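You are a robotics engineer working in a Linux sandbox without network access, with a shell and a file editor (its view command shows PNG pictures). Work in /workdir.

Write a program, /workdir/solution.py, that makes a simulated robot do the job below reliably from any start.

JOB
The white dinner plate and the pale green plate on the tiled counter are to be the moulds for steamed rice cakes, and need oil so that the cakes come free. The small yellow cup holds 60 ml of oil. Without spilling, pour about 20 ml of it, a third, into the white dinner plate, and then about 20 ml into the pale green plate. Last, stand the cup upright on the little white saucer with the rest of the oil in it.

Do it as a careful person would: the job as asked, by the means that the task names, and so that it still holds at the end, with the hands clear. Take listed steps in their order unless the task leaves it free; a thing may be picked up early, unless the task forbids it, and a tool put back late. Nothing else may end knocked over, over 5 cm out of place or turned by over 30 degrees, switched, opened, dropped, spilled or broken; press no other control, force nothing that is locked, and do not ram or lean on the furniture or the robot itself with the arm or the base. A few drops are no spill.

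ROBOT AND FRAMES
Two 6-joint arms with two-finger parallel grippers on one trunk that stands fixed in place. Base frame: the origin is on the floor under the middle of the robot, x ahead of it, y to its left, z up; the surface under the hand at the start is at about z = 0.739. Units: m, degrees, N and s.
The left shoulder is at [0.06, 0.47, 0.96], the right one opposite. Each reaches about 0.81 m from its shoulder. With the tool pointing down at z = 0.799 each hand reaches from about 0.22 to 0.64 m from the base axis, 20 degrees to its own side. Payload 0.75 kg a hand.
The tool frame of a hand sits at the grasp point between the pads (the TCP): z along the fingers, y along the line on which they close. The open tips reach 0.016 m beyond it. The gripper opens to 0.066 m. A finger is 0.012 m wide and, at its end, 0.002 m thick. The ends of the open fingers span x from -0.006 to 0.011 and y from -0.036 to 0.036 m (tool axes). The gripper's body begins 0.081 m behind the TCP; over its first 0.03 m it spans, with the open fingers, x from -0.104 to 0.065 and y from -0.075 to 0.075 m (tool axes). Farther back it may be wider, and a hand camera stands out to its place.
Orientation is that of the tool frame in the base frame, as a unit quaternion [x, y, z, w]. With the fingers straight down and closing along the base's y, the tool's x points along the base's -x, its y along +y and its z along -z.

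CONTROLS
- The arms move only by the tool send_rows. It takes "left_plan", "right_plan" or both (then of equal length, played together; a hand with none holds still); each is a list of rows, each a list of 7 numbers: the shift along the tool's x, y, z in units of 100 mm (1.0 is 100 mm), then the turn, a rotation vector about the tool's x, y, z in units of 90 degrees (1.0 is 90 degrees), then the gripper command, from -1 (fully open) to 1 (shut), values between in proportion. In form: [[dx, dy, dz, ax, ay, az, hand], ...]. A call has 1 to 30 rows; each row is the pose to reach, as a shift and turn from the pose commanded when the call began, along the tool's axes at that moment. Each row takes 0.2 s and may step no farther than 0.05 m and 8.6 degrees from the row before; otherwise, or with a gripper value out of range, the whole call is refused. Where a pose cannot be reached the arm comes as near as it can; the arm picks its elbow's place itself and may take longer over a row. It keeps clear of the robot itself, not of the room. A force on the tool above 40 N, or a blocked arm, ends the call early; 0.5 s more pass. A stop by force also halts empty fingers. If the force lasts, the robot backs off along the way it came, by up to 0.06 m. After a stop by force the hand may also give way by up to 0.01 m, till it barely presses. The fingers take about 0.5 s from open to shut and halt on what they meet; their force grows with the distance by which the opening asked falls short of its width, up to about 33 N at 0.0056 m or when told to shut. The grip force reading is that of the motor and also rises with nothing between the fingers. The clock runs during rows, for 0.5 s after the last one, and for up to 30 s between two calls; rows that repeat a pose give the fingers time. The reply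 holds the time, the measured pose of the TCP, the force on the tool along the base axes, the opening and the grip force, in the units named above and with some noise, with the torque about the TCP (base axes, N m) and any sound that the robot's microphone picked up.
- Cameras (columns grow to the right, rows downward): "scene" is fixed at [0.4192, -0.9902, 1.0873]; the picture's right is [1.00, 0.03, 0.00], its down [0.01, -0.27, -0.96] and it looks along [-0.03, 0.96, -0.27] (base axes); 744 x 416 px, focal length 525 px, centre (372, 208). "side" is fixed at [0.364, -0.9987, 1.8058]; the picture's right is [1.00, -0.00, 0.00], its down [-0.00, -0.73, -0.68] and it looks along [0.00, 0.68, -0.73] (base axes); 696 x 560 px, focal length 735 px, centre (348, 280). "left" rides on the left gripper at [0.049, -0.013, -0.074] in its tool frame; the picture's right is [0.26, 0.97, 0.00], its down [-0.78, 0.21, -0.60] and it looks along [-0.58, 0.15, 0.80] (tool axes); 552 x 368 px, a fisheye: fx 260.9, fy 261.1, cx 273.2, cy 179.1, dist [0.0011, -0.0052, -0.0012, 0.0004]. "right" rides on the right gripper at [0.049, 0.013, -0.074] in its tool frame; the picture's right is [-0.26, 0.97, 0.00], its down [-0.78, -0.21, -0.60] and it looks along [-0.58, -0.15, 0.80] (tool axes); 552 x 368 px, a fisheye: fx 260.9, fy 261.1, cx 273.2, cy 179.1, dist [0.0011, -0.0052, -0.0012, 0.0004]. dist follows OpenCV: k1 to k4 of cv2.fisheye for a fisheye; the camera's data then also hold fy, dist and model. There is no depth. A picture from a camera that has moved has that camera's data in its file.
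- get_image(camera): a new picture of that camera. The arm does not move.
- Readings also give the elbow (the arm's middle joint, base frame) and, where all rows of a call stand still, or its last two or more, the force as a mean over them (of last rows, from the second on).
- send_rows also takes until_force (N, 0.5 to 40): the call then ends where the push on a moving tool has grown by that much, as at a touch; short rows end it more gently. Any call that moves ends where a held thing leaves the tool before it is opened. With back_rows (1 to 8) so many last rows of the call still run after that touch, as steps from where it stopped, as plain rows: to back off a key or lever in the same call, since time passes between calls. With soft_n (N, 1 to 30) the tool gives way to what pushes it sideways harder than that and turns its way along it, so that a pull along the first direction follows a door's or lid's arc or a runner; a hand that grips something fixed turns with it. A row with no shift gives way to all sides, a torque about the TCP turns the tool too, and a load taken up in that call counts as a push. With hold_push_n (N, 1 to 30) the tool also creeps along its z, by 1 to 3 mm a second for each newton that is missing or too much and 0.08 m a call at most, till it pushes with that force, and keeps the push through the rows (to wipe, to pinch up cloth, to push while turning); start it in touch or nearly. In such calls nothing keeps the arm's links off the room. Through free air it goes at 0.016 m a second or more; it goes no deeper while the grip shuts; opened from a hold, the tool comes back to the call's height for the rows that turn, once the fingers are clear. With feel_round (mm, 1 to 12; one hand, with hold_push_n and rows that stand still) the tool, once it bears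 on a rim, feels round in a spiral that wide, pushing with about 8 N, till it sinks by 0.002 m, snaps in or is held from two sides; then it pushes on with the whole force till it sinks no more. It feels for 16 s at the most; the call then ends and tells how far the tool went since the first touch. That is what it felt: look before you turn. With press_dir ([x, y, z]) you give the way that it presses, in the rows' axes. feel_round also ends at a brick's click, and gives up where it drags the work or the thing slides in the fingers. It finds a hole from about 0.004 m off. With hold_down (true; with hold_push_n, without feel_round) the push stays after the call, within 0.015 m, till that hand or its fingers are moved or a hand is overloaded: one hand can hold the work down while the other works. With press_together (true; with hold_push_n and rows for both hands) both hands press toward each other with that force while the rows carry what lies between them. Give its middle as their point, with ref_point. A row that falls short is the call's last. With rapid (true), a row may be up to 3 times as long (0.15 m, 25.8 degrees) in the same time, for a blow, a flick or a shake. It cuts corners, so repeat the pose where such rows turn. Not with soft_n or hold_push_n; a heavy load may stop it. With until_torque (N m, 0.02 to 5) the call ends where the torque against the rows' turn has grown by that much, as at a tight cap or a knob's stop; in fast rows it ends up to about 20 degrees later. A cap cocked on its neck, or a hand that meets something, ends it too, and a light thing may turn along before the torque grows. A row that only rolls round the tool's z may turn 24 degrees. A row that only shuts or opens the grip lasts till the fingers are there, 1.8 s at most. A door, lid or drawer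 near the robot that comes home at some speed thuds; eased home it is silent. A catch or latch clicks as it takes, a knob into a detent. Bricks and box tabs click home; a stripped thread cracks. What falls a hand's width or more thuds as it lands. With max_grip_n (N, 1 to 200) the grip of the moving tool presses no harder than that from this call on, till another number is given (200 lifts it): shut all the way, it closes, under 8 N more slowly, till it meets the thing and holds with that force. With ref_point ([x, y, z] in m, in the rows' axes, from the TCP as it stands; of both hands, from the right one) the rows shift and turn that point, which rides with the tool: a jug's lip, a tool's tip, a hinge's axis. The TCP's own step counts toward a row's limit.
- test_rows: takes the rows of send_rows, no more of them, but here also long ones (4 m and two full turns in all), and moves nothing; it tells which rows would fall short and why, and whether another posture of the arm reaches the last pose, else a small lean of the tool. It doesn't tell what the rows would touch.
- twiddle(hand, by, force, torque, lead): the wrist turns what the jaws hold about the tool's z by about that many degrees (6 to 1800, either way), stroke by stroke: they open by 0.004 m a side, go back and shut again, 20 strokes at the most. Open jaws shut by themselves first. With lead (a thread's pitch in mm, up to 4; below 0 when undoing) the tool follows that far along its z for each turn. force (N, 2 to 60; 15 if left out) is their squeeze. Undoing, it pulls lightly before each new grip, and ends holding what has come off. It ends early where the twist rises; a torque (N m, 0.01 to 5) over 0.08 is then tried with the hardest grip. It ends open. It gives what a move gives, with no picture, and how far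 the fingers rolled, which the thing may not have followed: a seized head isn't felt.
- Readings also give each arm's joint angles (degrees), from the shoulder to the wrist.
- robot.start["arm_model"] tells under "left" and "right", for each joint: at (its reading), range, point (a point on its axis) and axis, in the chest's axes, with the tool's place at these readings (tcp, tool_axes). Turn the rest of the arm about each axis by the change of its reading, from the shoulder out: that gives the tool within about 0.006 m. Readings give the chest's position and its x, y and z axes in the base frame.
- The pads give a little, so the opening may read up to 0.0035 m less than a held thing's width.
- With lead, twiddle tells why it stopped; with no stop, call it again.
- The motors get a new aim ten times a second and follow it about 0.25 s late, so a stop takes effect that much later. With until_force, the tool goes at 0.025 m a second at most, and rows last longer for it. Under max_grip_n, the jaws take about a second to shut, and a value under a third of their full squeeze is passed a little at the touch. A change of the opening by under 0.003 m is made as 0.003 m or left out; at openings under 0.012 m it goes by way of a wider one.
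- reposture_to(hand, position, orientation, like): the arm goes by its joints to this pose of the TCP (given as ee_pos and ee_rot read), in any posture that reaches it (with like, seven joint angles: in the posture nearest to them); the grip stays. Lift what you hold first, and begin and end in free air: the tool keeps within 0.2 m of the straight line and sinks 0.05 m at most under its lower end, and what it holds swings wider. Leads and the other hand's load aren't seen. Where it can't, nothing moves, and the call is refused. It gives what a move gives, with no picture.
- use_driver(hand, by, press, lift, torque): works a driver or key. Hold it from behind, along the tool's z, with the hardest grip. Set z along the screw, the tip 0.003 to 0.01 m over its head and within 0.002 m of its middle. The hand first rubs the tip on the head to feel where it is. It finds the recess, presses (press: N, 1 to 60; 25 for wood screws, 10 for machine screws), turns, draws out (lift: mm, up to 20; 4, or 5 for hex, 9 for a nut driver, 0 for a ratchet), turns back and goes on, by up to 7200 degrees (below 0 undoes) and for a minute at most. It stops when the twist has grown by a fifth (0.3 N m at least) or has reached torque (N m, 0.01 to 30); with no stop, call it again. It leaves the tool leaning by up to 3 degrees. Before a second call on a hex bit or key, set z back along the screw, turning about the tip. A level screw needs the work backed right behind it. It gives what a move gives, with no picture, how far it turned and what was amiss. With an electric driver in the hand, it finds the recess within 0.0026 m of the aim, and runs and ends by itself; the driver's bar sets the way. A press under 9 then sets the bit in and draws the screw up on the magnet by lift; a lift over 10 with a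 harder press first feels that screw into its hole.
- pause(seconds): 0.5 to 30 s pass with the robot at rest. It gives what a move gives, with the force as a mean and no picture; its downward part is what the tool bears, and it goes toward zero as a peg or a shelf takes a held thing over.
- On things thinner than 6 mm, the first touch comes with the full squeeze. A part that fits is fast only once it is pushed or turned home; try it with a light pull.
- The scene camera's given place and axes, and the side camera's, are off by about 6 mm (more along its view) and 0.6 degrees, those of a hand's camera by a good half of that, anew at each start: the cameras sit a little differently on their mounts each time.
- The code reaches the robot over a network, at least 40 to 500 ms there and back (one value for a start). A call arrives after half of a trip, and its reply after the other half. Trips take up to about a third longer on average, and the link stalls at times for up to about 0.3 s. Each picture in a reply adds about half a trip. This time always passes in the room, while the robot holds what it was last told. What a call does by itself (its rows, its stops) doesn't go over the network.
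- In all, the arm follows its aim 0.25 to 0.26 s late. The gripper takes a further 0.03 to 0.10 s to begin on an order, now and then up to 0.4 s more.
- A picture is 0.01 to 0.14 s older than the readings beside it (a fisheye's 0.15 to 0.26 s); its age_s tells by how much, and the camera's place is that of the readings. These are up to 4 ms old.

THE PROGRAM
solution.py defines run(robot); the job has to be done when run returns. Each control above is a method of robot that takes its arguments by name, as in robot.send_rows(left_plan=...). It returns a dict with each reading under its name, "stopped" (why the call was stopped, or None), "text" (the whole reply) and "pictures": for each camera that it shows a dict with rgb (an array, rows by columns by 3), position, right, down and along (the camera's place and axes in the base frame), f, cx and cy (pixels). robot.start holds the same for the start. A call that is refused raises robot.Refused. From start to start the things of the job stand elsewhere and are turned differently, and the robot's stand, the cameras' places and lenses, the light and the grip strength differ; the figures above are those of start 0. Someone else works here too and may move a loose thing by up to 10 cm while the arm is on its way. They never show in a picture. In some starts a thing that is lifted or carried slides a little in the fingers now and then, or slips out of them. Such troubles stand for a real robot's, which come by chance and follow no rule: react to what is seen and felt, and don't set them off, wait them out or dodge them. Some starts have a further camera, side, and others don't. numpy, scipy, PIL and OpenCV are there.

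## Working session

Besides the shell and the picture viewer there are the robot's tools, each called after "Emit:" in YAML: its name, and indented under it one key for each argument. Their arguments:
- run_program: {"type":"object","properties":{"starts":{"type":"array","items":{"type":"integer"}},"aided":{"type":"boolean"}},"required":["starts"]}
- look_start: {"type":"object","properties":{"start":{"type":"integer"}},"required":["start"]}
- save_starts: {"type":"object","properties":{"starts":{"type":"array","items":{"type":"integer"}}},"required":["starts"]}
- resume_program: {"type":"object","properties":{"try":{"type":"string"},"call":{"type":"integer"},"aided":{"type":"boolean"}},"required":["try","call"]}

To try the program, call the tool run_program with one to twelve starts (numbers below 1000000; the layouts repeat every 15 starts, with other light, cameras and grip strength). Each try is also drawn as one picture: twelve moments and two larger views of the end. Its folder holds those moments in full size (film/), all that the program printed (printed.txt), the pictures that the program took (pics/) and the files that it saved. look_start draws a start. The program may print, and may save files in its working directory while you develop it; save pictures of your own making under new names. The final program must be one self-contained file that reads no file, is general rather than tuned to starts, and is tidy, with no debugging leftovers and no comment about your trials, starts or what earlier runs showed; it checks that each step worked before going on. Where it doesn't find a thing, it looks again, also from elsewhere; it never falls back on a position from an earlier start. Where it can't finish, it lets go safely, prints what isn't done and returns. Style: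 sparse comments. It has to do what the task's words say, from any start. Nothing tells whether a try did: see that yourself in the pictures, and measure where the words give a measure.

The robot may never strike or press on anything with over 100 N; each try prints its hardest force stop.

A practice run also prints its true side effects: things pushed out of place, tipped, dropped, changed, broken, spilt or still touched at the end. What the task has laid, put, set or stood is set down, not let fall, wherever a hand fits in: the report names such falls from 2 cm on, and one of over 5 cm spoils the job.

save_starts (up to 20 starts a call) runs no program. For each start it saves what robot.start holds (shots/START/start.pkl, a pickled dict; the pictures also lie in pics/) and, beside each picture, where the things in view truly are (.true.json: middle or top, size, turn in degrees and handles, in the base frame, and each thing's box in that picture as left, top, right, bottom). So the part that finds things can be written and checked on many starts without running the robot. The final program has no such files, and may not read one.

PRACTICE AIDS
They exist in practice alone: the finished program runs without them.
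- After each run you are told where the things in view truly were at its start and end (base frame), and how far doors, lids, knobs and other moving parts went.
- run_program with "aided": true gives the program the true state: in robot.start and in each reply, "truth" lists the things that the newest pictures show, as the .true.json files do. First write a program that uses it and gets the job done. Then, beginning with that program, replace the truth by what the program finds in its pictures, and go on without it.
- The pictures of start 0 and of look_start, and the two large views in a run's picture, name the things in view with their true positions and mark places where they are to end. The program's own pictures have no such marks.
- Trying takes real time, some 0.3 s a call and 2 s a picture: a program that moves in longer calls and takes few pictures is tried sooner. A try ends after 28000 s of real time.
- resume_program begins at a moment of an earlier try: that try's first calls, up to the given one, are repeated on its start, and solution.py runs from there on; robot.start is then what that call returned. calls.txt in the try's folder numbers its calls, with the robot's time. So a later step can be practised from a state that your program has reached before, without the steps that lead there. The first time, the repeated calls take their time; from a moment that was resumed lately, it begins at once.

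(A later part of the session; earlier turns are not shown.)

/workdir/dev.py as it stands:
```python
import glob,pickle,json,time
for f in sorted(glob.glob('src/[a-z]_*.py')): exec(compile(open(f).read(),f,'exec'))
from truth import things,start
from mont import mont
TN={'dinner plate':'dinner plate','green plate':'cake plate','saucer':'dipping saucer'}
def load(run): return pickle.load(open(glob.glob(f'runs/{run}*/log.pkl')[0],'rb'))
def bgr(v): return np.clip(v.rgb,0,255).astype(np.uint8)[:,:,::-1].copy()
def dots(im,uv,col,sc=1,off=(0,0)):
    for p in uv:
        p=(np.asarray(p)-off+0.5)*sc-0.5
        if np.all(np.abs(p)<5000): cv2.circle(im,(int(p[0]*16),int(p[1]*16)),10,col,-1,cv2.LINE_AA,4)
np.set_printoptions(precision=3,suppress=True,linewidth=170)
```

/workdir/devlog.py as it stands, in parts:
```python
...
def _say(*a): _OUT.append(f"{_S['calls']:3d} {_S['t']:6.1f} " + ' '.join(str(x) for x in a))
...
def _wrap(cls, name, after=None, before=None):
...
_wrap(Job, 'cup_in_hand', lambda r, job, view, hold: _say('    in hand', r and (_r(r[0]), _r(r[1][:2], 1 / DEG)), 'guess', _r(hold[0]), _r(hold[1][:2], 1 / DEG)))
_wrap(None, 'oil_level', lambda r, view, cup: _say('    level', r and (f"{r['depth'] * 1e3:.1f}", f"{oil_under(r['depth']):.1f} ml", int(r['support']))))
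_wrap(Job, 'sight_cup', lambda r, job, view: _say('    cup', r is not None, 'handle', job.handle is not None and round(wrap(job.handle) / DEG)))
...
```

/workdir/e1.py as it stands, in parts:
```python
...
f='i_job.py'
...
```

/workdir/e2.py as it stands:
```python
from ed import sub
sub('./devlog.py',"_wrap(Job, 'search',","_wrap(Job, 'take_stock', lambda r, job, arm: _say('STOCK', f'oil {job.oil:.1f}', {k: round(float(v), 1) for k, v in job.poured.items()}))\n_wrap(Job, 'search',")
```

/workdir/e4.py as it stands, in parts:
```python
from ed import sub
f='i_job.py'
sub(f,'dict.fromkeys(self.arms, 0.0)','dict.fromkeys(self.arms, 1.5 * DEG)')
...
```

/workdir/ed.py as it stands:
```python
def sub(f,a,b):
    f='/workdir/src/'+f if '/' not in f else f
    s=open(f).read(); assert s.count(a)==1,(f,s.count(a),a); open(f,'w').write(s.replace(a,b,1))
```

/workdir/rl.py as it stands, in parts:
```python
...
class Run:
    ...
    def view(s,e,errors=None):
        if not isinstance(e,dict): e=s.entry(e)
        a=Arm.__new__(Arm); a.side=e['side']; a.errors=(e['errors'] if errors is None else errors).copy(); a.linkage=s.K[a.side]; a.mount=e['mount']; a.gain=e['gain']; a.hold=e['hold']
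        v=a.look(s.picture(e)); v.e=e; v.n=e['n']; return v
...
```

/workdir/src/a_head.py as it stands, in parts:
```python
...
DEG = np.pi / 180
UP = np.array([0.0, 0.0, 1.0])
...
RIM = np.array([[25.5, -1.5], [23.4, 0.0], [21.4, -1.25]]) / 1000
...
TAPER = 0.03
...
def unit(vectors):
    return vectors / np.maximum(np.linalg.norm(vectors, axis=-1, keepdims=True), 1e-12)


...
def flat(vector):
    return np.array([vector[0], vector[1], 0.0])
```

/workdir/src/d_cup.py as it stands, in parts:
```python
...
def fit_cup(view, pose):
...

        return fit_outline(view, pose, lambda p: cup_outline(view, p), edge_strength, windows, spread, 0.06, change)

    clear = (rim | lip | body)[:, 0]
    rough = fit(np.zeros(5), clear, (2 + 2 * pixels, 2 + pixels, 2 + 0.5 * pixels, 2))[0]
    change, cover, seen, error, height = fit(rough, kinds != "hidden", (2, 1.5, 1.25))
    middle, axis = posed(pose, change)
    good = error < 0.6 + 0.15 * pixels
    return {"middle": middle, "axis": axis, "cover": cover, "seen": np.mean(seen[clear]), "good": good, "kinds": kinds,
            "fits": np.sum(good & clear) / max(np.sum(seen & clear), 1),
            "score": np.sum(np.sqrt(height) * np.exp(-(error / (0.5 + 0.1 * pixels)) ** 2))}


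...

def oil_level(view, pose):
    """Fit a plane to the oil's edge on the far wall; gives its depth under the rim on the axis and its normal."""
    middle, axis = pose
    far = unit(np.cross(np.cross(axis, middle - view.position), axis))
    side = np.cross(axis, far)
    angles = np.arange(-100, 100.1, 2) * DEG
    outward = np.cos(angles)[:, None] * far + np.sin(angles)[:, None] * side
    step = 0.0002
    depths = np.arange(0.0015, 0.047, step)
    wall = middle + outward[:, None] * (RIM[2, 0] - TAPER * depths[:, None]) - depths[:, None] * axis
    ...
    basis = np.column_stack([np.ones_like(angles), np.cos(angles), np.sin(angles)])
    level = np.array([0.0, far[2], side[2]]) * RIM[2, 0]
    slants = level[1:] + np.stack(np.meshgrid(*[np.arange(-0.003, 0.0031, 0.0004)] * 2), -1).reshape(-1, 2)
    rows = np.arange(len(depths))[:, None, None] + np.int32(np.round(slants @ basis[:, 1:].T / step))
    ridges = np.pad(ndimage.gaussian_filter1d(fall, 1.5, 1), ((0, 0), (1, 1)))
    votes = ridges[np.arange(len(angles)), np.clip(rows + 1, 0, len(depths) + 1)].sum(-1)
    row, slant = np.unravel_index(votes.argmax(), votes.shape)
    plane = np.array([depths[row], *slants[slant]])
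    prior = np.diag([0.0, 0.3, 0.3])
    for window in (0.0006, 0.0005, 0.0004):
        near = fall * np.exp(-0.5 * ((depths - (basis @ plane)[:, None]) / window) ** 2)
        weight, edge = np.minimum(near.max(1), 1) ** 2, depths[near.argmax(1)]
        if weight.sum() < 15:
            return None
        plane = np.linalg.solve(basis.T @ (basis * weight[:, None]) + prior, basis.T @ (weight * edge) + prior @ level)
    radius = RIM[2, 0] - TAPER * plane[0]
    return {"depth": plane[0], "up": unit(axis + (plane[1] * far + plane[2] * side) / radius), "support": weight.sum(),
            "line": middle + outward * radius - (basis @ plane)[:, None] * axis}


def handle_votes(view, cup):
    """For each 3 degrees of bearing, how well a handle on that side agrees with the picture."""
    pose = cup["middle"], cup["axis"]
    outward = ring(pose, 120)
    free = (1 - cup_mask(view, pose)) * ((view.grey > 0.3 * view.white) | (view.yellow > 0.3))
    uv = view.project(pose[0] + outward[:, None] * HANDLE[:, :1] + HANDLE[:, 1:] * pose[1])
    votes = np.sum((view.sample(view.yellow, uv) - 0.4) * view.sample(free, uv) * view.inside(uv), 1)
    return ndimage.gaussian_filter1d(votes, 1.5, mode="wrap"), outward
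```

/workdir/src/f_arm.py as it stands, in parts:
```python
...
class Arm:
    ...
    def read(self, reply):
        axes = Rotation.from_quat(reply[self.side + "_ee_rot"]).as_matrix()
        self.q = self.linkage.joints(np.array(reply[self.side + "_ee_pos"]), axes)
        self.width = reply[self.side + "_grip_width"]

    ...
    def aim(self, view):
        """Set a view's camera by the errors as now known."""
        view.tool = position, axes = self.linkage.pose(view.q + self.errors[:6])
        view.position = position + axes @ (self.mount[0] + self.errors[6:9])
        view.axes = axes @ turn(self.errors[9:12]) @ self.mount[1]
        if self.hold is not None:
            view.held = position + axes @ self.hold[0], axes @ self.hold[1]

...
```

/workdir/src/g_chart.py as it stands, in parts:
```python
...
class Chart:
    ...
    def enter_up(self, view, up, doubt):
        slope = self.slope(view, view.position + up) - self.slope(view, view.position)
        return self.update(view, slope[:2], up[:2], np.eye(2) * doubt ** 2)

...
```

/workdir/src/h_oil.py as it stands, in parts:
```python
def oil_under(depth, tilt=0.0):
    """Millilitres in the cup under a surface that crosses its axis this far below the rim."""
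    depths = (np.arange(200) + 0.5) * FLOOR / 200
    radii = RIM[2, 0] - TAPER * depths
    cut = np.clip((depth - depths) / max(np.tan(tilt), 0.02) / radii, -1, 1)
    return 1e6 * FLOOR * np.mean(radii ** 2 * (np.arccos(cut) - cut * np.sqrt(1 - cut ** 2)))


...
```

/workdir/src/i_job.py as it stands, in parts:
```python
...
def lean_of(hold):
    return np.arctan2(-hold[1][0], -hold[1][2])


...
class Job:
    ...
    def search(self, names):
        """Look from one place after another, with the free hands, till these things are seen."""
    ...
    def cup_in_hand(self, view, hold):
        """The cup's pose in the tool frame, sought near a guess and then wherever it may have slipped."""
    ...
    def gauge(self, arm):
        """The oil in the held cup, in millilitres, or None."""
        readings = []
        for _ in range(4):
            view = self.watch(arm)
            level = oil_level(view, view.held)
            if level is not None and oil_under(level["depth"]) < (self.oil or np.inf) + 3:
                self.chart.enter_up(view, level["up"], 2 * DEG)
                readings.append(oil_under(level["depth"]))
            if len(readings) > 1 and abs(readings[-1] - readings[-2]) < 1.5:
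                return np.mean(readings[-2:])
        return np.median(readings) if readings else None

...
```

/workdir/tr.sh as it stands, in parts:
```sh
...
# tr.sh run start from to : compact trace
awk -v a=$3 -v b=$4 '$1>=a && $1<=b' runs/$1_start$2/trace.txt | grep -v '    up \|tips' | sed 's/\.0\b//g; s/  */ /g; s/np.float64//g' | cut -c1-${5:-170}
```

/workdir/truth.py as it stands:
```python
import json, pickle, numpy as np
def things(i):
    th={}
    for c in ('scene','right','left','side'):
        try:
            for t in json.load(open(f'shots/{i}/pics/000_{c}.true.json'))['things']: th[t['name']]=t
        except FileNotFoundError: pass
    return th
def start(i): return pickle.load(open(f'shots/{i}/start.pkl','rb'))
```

View /workdir/runs/017_start53/film.png

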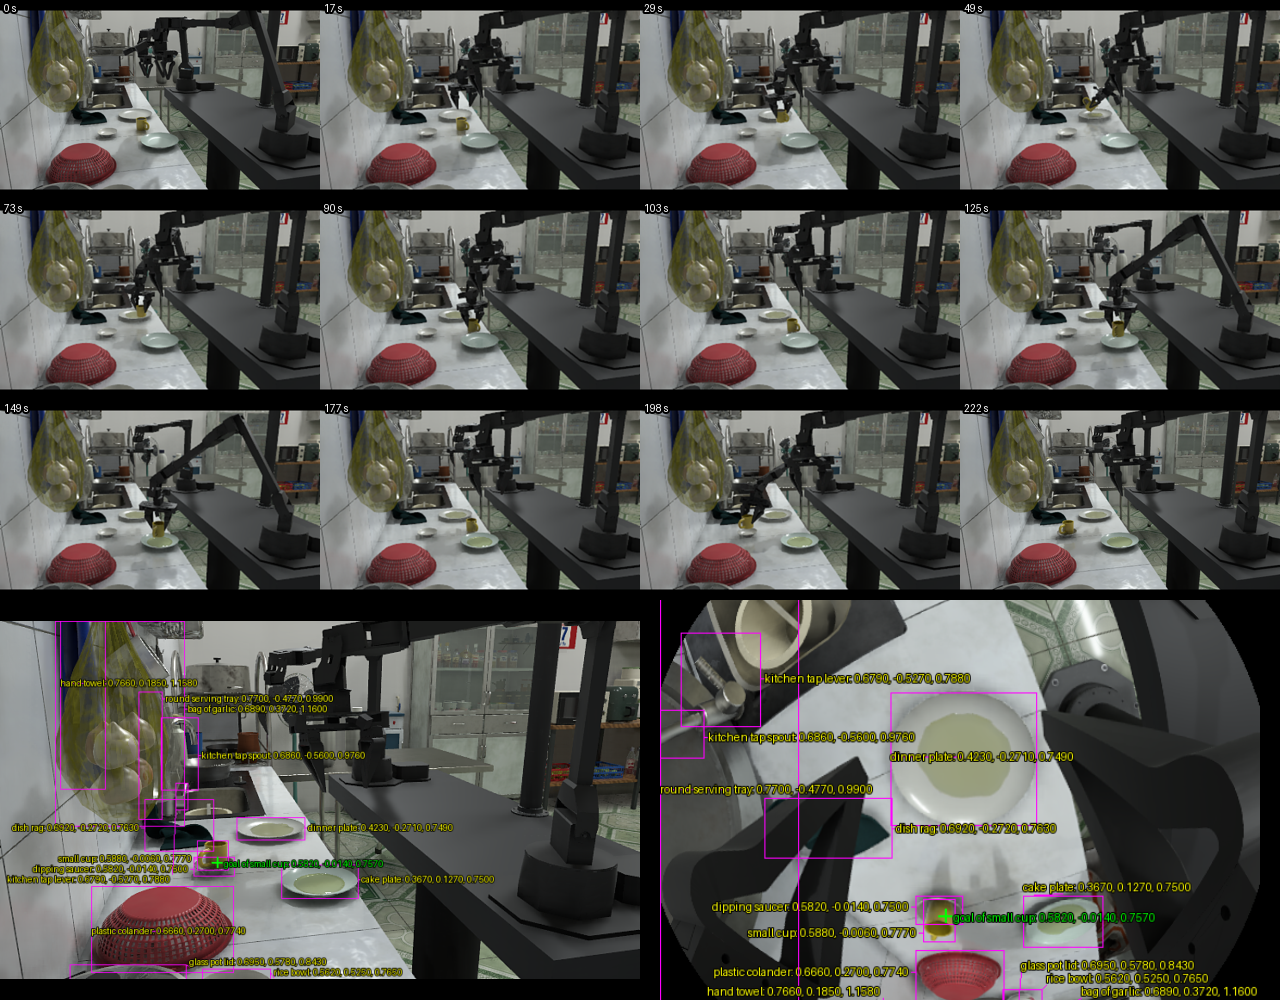

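```bash
cd /workdir && awk '$1>=50 && $1<=61' runs/017_start53/trace.txt | sed 's/\.0\b//g; s/  */ /g; s/np.float64//g' | cut -c1-175; python3 rl.py 017_start53 "[$(awk '$1>=51 && $1<=61' runs/017_start53/trace.txt | grep ' pic ' | awk '{printf "%s,",$4}')]" 3 0.85
```

```text
 50 119.1 pic 17 left watch None
 50 119.1 in hand ('[2.9 0.3 -18]', '[-7.9 0.2]') guess [3.1 0 -18] [-8.4 -0.1]
 51 119.1 pic 18 left watch None
 51 119.1 in hand ('[2.8 0.3 -17.8]', '[-7.9 0.2]') guess [2.9 0.3 -18] [-7.9 0.2]
 51 119.1 level ('17.8', '42 ml', 70)
 51 119.1 up [1 -2.2] True dq [1.3 -0.3 -0.7 -1.4 1.5 -1.7]
 52 119.1 pic 19 left watch None
 52 119.1 in hand ('[2.9 0.2 -17.9]', '[-7.9 -0]') guess [2.8 0.3 -17.8] [-7.9 0.2]
 52 119.1 level ('18', '41.7 ml', 72)
 52 119.1 up [0.6 -1.4] True dq [1.3 -0.3 -0.6 -1.4 1.4 -1.7]
 52 119.1 STOCK oil 41.9 {'dinner plate': 20.2, 'green plate': 0}
 53 125.1 move left n=12 to [373 135 819] err [0.8 -3.9 1.6] [-0.6 -0.2 0.2] q [-45 48 83 -9 52 84] lead [0.1 1.9 0.6 0.1 -0.4 0.1] w 0.0483
 54 125.1 pic 20 left watch None
 54 125.1 in hand ('[3.3 0.3 -18.4]', '[-8.8 0.2]') guess [2.9 0.2 -17.9] [-7.9 -0]
 54 125.1 green plate seen [370 127 759] [370 127 760] sd 3 dq [1.3 -0.1 -0.6 -1.4 1.4 -1.8]
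 54 125.1 TIP left facing 60 tilt 59.9 oil 41.9 err 1.5
 55 127.4 move left n=2 to [373 134 819] err [0.4 -2.7 2.5] [-0.4 -0.4 -0] q [-45 48 83 -9 52 84] lead [0.2 1.7 0.6 -0.1 -0.3 0.2] w 0.0483
 56 132.9 move left n=23 to [376 139 805] err [-0.5 0.3 0.2] [-0.1 0 -0.2] q [-64 27 61 42 88 46] lead [-0.2 -0.7 -0.4 0.3 0.3 -0.2] w 0.0483
 58 140.5 move left n=14 to [373 134 819] err [0.2 -1.2 0.8] [-0.3 -0.1 -0] q [-45 48 83 -9 52 85] lead [0.2 1.8 0.5 0.1 -0.3 -0] w 0.0483
 60 149.4 pic 21 left watch None
 60 149.4 in hand ('[3.2 0.4 -18.2]', '[-8.4 0.3]') guess [3.3 0.3 -18.4] [-8.8 0.2]
 60 149.4 level ('36.6', '17 ml', 58)
 60 149.4 up [1.7 4.4] True dq [1.2 -0.2 -0.7 -1.2 1.6 -1.9]
 61 149.4 pic 22 left watch None
 61 149.4 in hand ('[3.2 0.3 -18.2]', '[-8.5 0.3]') guess [3.2 0.4 -18.2] [-8.4 0.3]
 61 149.4 level ('36.7', '16.9 ml', 58)
 61 149.4 up [1.7 4.7] True dq [1.1 -0.2 -0.7 -0.9 1.7 -1.9]
 61 149.4 STOCK oil 16.9 {'dinner plate': 20.2, 'green plate': 24.9}
 61 149.4 POURED {'dinner plate': (20.24139221149919), 'green plate': (24.908978736069812)} 16.949442953695154
```

View /workdir/v/m.png

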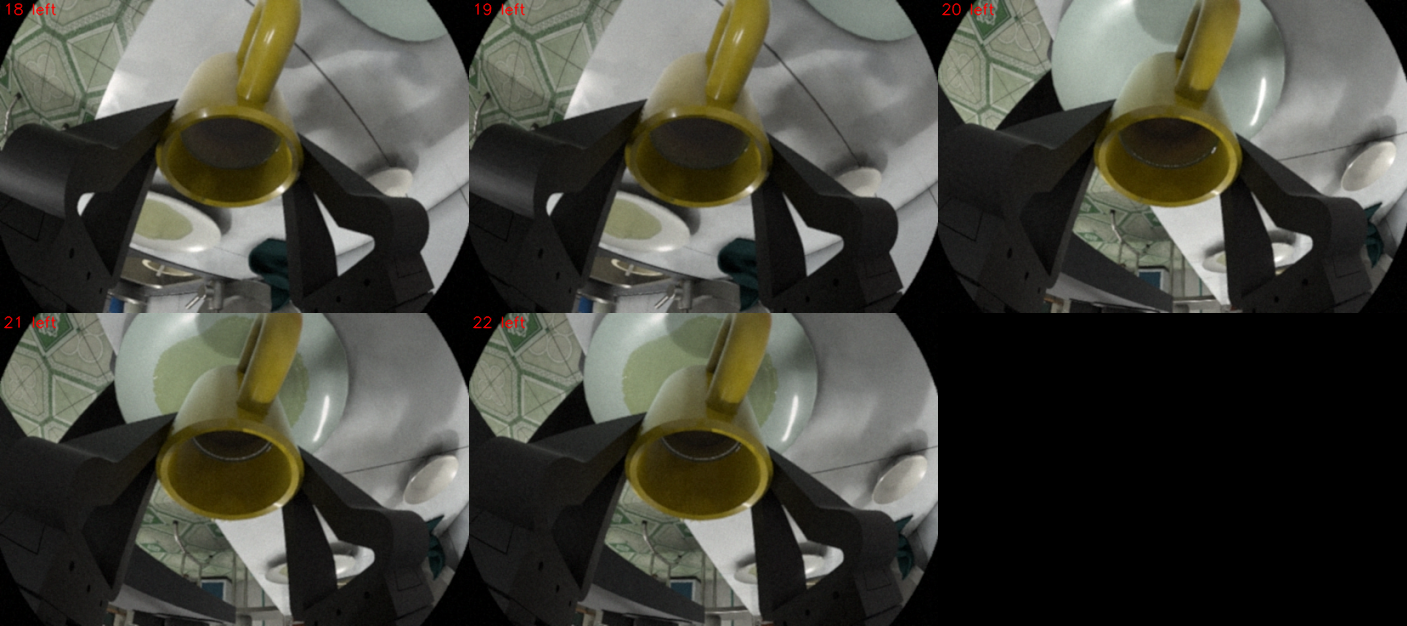

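```bash
cd /workdir && cat > t44.py <<'EOF'
"""collect gauge views -> g44.pkl"""
from rl import *
import re,sys
out=[]
for d in sorted(sum((glob.glob(g) for g in sys.argv[1:]),[])):
    r=Run(d[5:]); L=open(d+'/trace.txt').read().split('\n'); n=None; group=0; tips=0; tilt=None
    for l in L:
        if ' pic ' in l: n=int(l.split()[3])
        if ' TIP ' in l: tips+=1; tilt=float(re.search(r'tilt (\S+)',l).group(1))
        if 'STOCK' in l or 'CLOSE ON' in l or ' TIP ' in l: group+=1
        if ' level ' in l:
            v=r.view(n); h=Job.cup_in_hand(None,v,v.arm.hold) or v.arm.hold; v.arm.hold=h; v.arm.aim(v)
            out.append(dict(run=d[5:],n=n,side=v.arm.side,group=group,tips=tips,tilt=tilt,lean=lean_of(h)/DEG,hold=h))
pickle.dump(out,open('g44.pkl','wb')); print(len(out))
EOF
python3 t44.py 'runs/017*' 'runs/013*'
cat > t45.py <<'EOF'
from rl import *
import dev,sys,inspect
src=open('src/d_cup.py').read(); a=src.index('def oil_level'); b=src.index('def handle_votes')
def variant(p):
    g=dict(vars(dev)); exec(src[a:b].replace('np.diag([0.0, 0.3, 0.3])',f'np.diag([0.0, {p}, {p}])'),g); return g['oil_level']
V=[variant(p) for p in (0.3,3,30)]
G=pickle.load(open('g44.pkl','rb')); R={}
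for e in G:
    r=R.setdefault(e['run'],None) or Run(e['run']); R[e['run']]=r
    v=r.view(e['n']); v.arm.hold=e['hold']; v.arm.aim(v)
    ls=[f(v,v.held) for f in V]
    e['ml']=[oil_under(l['depth']) if l else np.nan for l in ls]
    far=unit(flat(v.held[0]-v.position)); e['up']=ls[0]['up']@far/DEG if ls[0] else np.nan; e['side_up']=ls[0]['up']@np.cross(UP,far)/DEG if ls[0] else np.nan
pickle.dump(G,open('g45.pkl','wb'))
import itertools
for k,g in itertools.groupby(G,lambda e:(e['run'],e['group'])):
    g=list(g); e=g[0]; m=np.array([x['ml'] for x in g])
    if k[0][:3]=='017': print(k[0][9:],e['side'][0],e['tips'],e['tilt'],f"lean {e['lean']:.0f}",'ml',np.round(np.nanmean(m,0),1),'ptp',np.round(np.ptp(m,0),1),'up',np.round(np.nanmean([x['up'] for x in g]),1),np.round(np.nanmean([x['side_up'] for x in g]),1))
EOF
python3 t45.py
```

```text
184
31 r 0 None lean 4 ml [59.4 59.2 59.1] ptp [0. 0. 0.] up 0.8 0.3
31 r 1 44.7 lean -3 ml [38.7 38.9 39.3] ptp [0.1 0.  0.1] up -1.9 -0.2
31 l 1 44.7 lean 12 ml [40.3 40.2 40. ] ptp [0.1 0.1 0.1] up 1.2 0.1
31 l 2 61.2 lean 12 ml [24.1 23.9 23.8] ptp [0.1 0.  0. ] up 0.7 0.7
31 l 3 64.1 lean 12 ml [18.8 18.5 18.5] ptp [0.2 0.  0. ] up 0.7 0.7
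36 r 0 None lean 5 ml [58.4 58.6 58.9] ptp [0.3 0.2 0. ] up -1.7 0.2
36 r 1 45.7 lean 4 ml [38.5 38.8 39.2] ptp [0.1 0.  0.1] up -2.0 0.5
36 l 1 45.7 lean 12 ml [39.7 39.7 39.7] ptp [0.2 0.1 0. ] up -0.0 0.8
36 l 2 61.6 lean 10 ml [21. 21. 21.] ptp [0.6 0.2 0. ] up 0.2 0.0
40 r 0 None lean -9 ml [59.  58.9 58.8] ptp [0.3 0.3 0.2] up 0.8 0.6
40 r 1 44.8 lean -11 ml [40.6 41.1 41.5] ptp [0.3 0.2 0.1] up -4.8 0.6
40 l 1 44.8 lean 2 ml [43.2 43.  42.9] ptp [0.5 0.3 0.1] up 0.9 0.7
40 l 2 58.8 lean 4 ml [25.4 24.4 24.1] ptp [0.3 0.1 0.1] up 3.1 0.3
40 l 3 60.2 lean 4 ml [23.1 22.1 22.1] ptp [3.  0.7 0.2] up 2.6 -1.1
41 r 0 None lean 11 ml [58.9 58.9 59.1] ptp [0.2 0.1 0. ] up -0.5 0.5
41 r 1 45.3 lean 11 ml [38.8 38.9 38.9] ptp [0. 0. 0.] up -0.1 0.4
41 l 1 45.3 lean 4 ml [38.8 38.9 39.1] ptp [0.2 0.1 0.1] up -1.0 -0.6
41 l 2 62.4 lean -0 ml [18.2 18.4 18.6] ptp [1.5 0.8 0.2] up -1.4 -1.0
42 r 0 None lean 12 ml [59.1 59.1 59. ] ptp [0.1 0.1 0.1] up 0.6 0.8
42 r 1 45.0 lean 12 ml [39.  39.2 39.4] ptp [0. 0. 0.] up -0.8 0.5
42 l 1 45.0 lean 4 ml [40.1 40.  39.9] ptp [0.1 0.1 0.1] up 0.6 -0.6
42 l 2 61.3 lean 4 ml [23.  22.7 22.5] ptp [0.3 0.1 0. ] up 1.1 0.6
42 l 3 63.5 lean 4 ml [21.9 20.6 20.4] ptp [1.4 0.1 0.2] up 3.7 0.2
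42 l 4 64.7 lean 4 ml [18.7 18.4 18.3] ptp [0.6 0.3 0.2] up 1.2 -0.0
43 r 0 None lean -6 ml [59.  58.9 58.8] ptp [0.  0.1 0.1] up 0.9 1.2
43 r 1 45.1 lean -6 ml [38.7 38.5 38.4] ptp [0.  0.2 0.3] up 0.6 0.8
43 l 1 45.1 lean 0 ml [40.6 40.  39.4] ptp [0.2 0.1 0.1] up 2.8 1.2
43 l 2 60.9 lean 0 ml [22.4 22.2 21.9] ptp [0.1 0.  0. ] up 0.8 -1.4
43 l 3 62.1 lean 0 ml [19.3 19.9 20.3] ptp [0.2 0.2 0.1] up -2.8 0.5
44 r 0 None lean 6 ml [55.6 55.6 55.7] ptp [0.2 0.1 0.1] up -0.2 0.0
44 r 1 47.9 lean 2 ml [40.  40.2 40.5] ptp [0. 0. 0.] up -1.4 0.6
44 r 2 47.9 lean 2 ml [36.7 36.5 36.3] ptp [0.  0.  0.1] up 0.6 -1.4
44 l 2 47.9 lean 1 ml [36.9 36.9 36.9] ptp [0.  0.  0.1] up 0.2 0.1
44 l 3 63.6 lean -4 ml [19.  18.8 18.5] ptp [0.1 0.  0.1] up 1.1 -1.8
47 r 0 None lean 8 ml [58.9 58.9 59. ] ptp [0. 0. 0.] up -0.1 -0.1
47 r 1 45.2 lean 9 ml [38.3 38.5 38.8] ptp [0.2 0.2 0.1] up -1.5 0.3
47 l 1 45.2 lean 4 ml [39.1 39.  38.9] ptp [0.1 0.1 0. ] up 0.5 0.0
47 l 2 62.2 lean 4 ml [19.8 20.2 20.6] ptp [0.1 0.1 0.1] up -2.4 -0.1
49 r 0 None lean 4 ml [59.  58.9 58.9] ptp [0.  0.  0.1] up 0.3 0.6
49 r 1 45.1 lean 5 ml [41.2 40.9 40.6] ptp [0. 0. 0.] up 1.7 -0.4
49 r 2 46.9 lean 5 ml [37.7 37.5 37.3] ptp [0.1 0.1 0. ] up 1.2 -0.4
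49 l 2 46.9 lean 1 ml [37.4 37.4 37.4] ptp [0.6 0.5 0.4] up 0.0 -0.1
49 l 3 63.7 lean 0 ml [19.2 19.8 20.2] ptp [0.3 0.  0. ] up -3.0 -0.4
49 l 4 65.0 lean 0 ml [17.2 17.6 18.1] ptp [0.1 0.1 0. ] up -2.6 -0.8
53 r 0 None lean 4 ml [60.1 59.7 59.4] ptp [0.  0.1 0.1] up 1.7 0.7
53 r 1 44.2 lean 4 ml [39.8 40.  40.3] ptp [0.  0.  0.1] up -1.5 0.8
53 l 1 44.2 lean 8 ml [41.9 41.4 41.1] ptp [0.2 0.  0.1] up 2.0 -0.5
53 l 2 59.9 lean 8 ml [16.9 18.4 18.9] ptp [0.1 0.2 0.1] up -4.9 0.2
```

```bash
cd /workdir && cat > e5.py <<'EOF'
from ed import sub
f='d_cup.py'
sub(f,'''def oil_level(view, pose):
    """Fit a plane to the oil's edge on the far wall; gives its depth under the rim on the axis and its normal."""''','''def oil_depth(view, pose):
    """Fit a nearly level plane to the oil's edge on the far wall; gives its depth under the rim, or None."""''')
sub(f,'np.diag([0.0, 0.3, 0.3])','np.diag([0.0, 20.0, 3.0])')
sub(f,'''    radius = RIM[2, 0] - TAPER * plane[0]
    return {"depth": plane[0], "up": unit(axis + (plane[1] * far + plane[2] * side) / radius), "support": weight.sum(),
            "line": middle + outward * radius - (basis @ plane)[:, None] * axis}
''','''    return plane[0]
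''')
sub(f,''', "good": good, "kinds": kinds,
''',''',
''')
f='i_job.py'
sub(f,'''            level = oil_level(view, view.held)
            if level is not None and oil_under(level["depth"]) < (self.oil or np.inf) + 3:
                self.chart.enter_up(view, level["up"], 2 * DEG)
                readings.append(oil_under(level["depth"]))
''','''            depth = oil_depth(view, view.held)
            if depth is not None and oil_under(depth) < (self.oil or np.inf) + 3:
                readings.append(oil_under(depth))
''')
sub('./devlog.py','''_wrap(None, 'oil_level', lambda r, view, cup: _say('    level', r and (f"{r['depth'] * 1e3:.1f}", f"{oil_under(r['depth']):.1f} ml", int(r['support']))))''','''_wrap(None, 'oil_depth', lambda r, view, cup: _say('    level', r and f"{oil_under(r):.1f}"))''')
EOF
python3 e5.py; cat > t46.py <<'EOF'
from rl import *
import re
for d in ('016_start17','016_start22'):
    r=Run(d); n=None; out=[]
    for l in open(r.dir+'/trace.txt'):
        if ' pic ' in l: n=int(l.split()[3])
        if ' level ' in l:
            v=r.view(n); v.arm.hold=Job.cup_in_hand(None,v,v.arm.hold); v.arm.aim(v); out.append(f'{v.arm.side[0]}{oil_under(oil_depth(v,v.held)):.1f}')
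    print(d,*out)
for d in sorted(glob.glob('runs/01[37]_*')):
    L=open(d+'/trace.txt').read().split('\n'); puts=[l for l in L if ' put ' in l]
    first=next(l for l in L if 'CLOSE ON' in l); c0=[l for l in puts if 'put cup' in l][0]
    print(d[5:],re.sub(r'\.0','',c0.split('put')[1]),re.sub(r'\.0','',first.split('CLOSE ON')[1]),[re.sub(r'\.0|  +','',l[:4]+l.split('put')[1]) for l in puts if 'cup' not in l][3:])
EOF
python3 t46.py; awk '$1<=14' runs/017_start36/trace.txt | grep -v 'move\|tips\|  up' | sed 's/\.0\b//g; s/  */ /g' | cut -c1-100 | head -30; grep -n -B6 -A8 SEARCH runs/017_start36/trace.txt | sed 's/\.0\b//g; s/  */ /g' | cut -c1-120
```

```text
016_start17 l59.3 l59.0 r58.9 r59.0 r42.5 r42.4 r42.6 r42.6 r42.7 r42.8
016_start22 r59.6 r59.7 r40.1 r40.0 r41.2 r41.1 r41.4 r41.4 l41.4 l41.3 l20.8 l20.7 l22.1 l22.1 l22.1 l22.4
013_start15  cup [346 -163 797]  [348 -155 796] []
013_start17  cup [385 60 799]  [375 71 796] []
013_start18  cup [385 31 794]  [385 24 796] []
013_start19  cup [399 85 782]  [384 74 796] []
013_start20  cup [387 60 789]  [383 54 796] []
013_start22  cup [426 -52 785]  [415 -40 796] []
013_start23  cup [426 -60 796]  [420 -55 796] []
013_start24  cup [385 48 797]  [394 62 796] []
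017_start31  cup [366 -23 787]  [383 -27 795] []
017_start36  cup [566 119 779]  [549 94 794] []
017_start40  cup [407 39 795]  [409 43 796] []
017_start41  cup [438 -22 794]  [448 -1 795] []
017_start42  cup [403 40 798]  [421 35 795] []
017_start43  cup [422 -2 788]  [416 2 795] []
017_start44  cup [437 67 781]  [431 70 796] []
017_start47  cup [378 67 795]  [372 69 796] []
017_start49  cup [376 97 794]  [385 75 795] []
017_start53  cup [421 -61 798]  [421 -56 796] []
 0 0 pic 0 right overview None
 0 0 put dinner plate [491 -199 754]
 0 0 dinner plate seen [491 -199 754] [496 -199 759] sd 5.3 dq [0 0.2 -0.2 -0.4 -0 0]
 0 0 cup False handle False
 0 0 pic 0 left overview None
 0 0 dinner plate seen [487 -205 762] [493 -201 760] sd 18.5 dq [0.1 -0 0 0.4 -0 -0.3]
 0 0 put green plate [424 288 762]
 0 0 green plate seen [424 288 762] [424 288 762] sd 4.5 dq [0.1 -0.1 0 0.3 -0.1 -0.3]
 0 0 put saucer [677 115 771]
 0 0 saucer seen [677 115 771] [672 117 766] sd 14.6 dq [0.2 -0.1 0.1 -0.2 0.4 -0.6]
 0 0 cup False handle False
 3 8.5 pic 1 right overview None
 3 8.5 dinner plate seen [498 -202 760] [489 -201 759] sd 7 dq [0.1 0.5 -0.1 0.1 1.1 -0.9]
 3 8.5 green plate seen [406 293 758] [413 291 758] sd 21.3 dq [-0.2 0.5 -0.2 0.1 1 -0.7]
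 3 8.5 saucer seen [683 140 755] [682 137 752] sd 22.2 dq [-0.4 0.5 -0.2 0.1 1.5 -0.7]
 3 8.5 put cup [566 119 779]
 3 8.5 cup seen [566 119 779] [566 120 781] sd 23.3 dq [-0.4 0.5 -0.3 0.1 1.4 -0.8]
 3 8.5 cup True handle False
 4 8.5 pic 2 left overview None
 4 8.5 dinner plate seen [494 -209 741] [491 -213 752] sd 14.1 dq [0.8 0.3 -0 -1.8 1.1 -0.5]
 4 8.5 green plate seen [411 289 760] [408 290 761] sd 4.9 dq [0.9 0.4 -0 -1.8 1.5 -0.5]
 4 8.5 saucer seen [666 122 764] [665 122 763] sd 22.7 dq [0.9 0.4 -0 -1.9 1.6 -0.6]
 4 8.5 cup seen [558 81 784] [558 81 785] sd 19.5 dq [0.9 0.4 -0.1 -1.9 1.6 -0.5]
 4 8.5 cup True handle False
 4 8.5 PLAN grasp dinner plate left lean 20 facing 170 handle False
 6 12.9 pic 3 left pick_up None
 6 12.9 cup seen [549 91 801] [550 92 797] sd 3.1 dq [1.1 -0.1 -0.2 -2.2 1.4 -0.2]
 6 12.9 cup True handle 162
 6 12.9 PLAN grasp dinner plate left lean 16 facing 152 handle 162
 8 14.8 pic 4 left pick_up None
158- 76 128.4 level ('19.6', '39.6 ml', 77)
159- 76 128.4 up [0.2 0.7] True dq [1.3 -0.5 -0.5 -2.3 1.6 -0]
160- 76 128.4 STOCK oil 39.7 {'dinner plate': 19.8, 'green plate': 0}
161- 77 134.1 move left n=19 to [408 295 819] err [1.1 -2.7 2.9] [-0.7 -0.4 0.4] q [-22 60 104 -15 41 81] lead [0.1 1.5 
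162- 78 134.1 pic 27 left watch None
163- 78 134.1 in hand ('[3.7 0.1 -18.3]', '[-10.4 -0.1]') guess [2.1 -0 -18.3] [-11.8 0.1]
164: 78 134.1 SEARCH ['green plate']
165- 79 136.9 move left n=9 to [410 393 840] err [-0.3 -2.5 0.9] [-0.8 -0.3 0.1] q [-8 66 108 -13 46 94] lead [0 1.3 0.1
166- 80 136.9 pic 28 right overview None
167- 80 136.9 green plate seen [407 290 757] [408 291 758] sd 20.4 dq [-0.6 0.1 -0.5 0.5 1.7 -1.3]
168- 81 139.5 move left n=9 to [407 294 819] err [-1.2 0.1 0.7] [-0.2 -0.4 0] q [-23 60 104 -12 41 78] lead [-0 -0.6 -0.
169- 82 139.5 pic 29 left watch None
170- 82 139.5 in hand ('[3.7 0.1 -18.3]', '[-10.3 -0.2]') guess [3.7 0.1 -18.3] [-10.4 -0.1]
171- 82 139.5 green plate seen [409 287 756] [409 287 758] sd 3.5 dq [1.3 -0.4 -0.6 -2.3 1.7 -0.1]
172- 82 139.5 TIP left facing 90 tilt 61.6 oil 39.7 err 1.5
```

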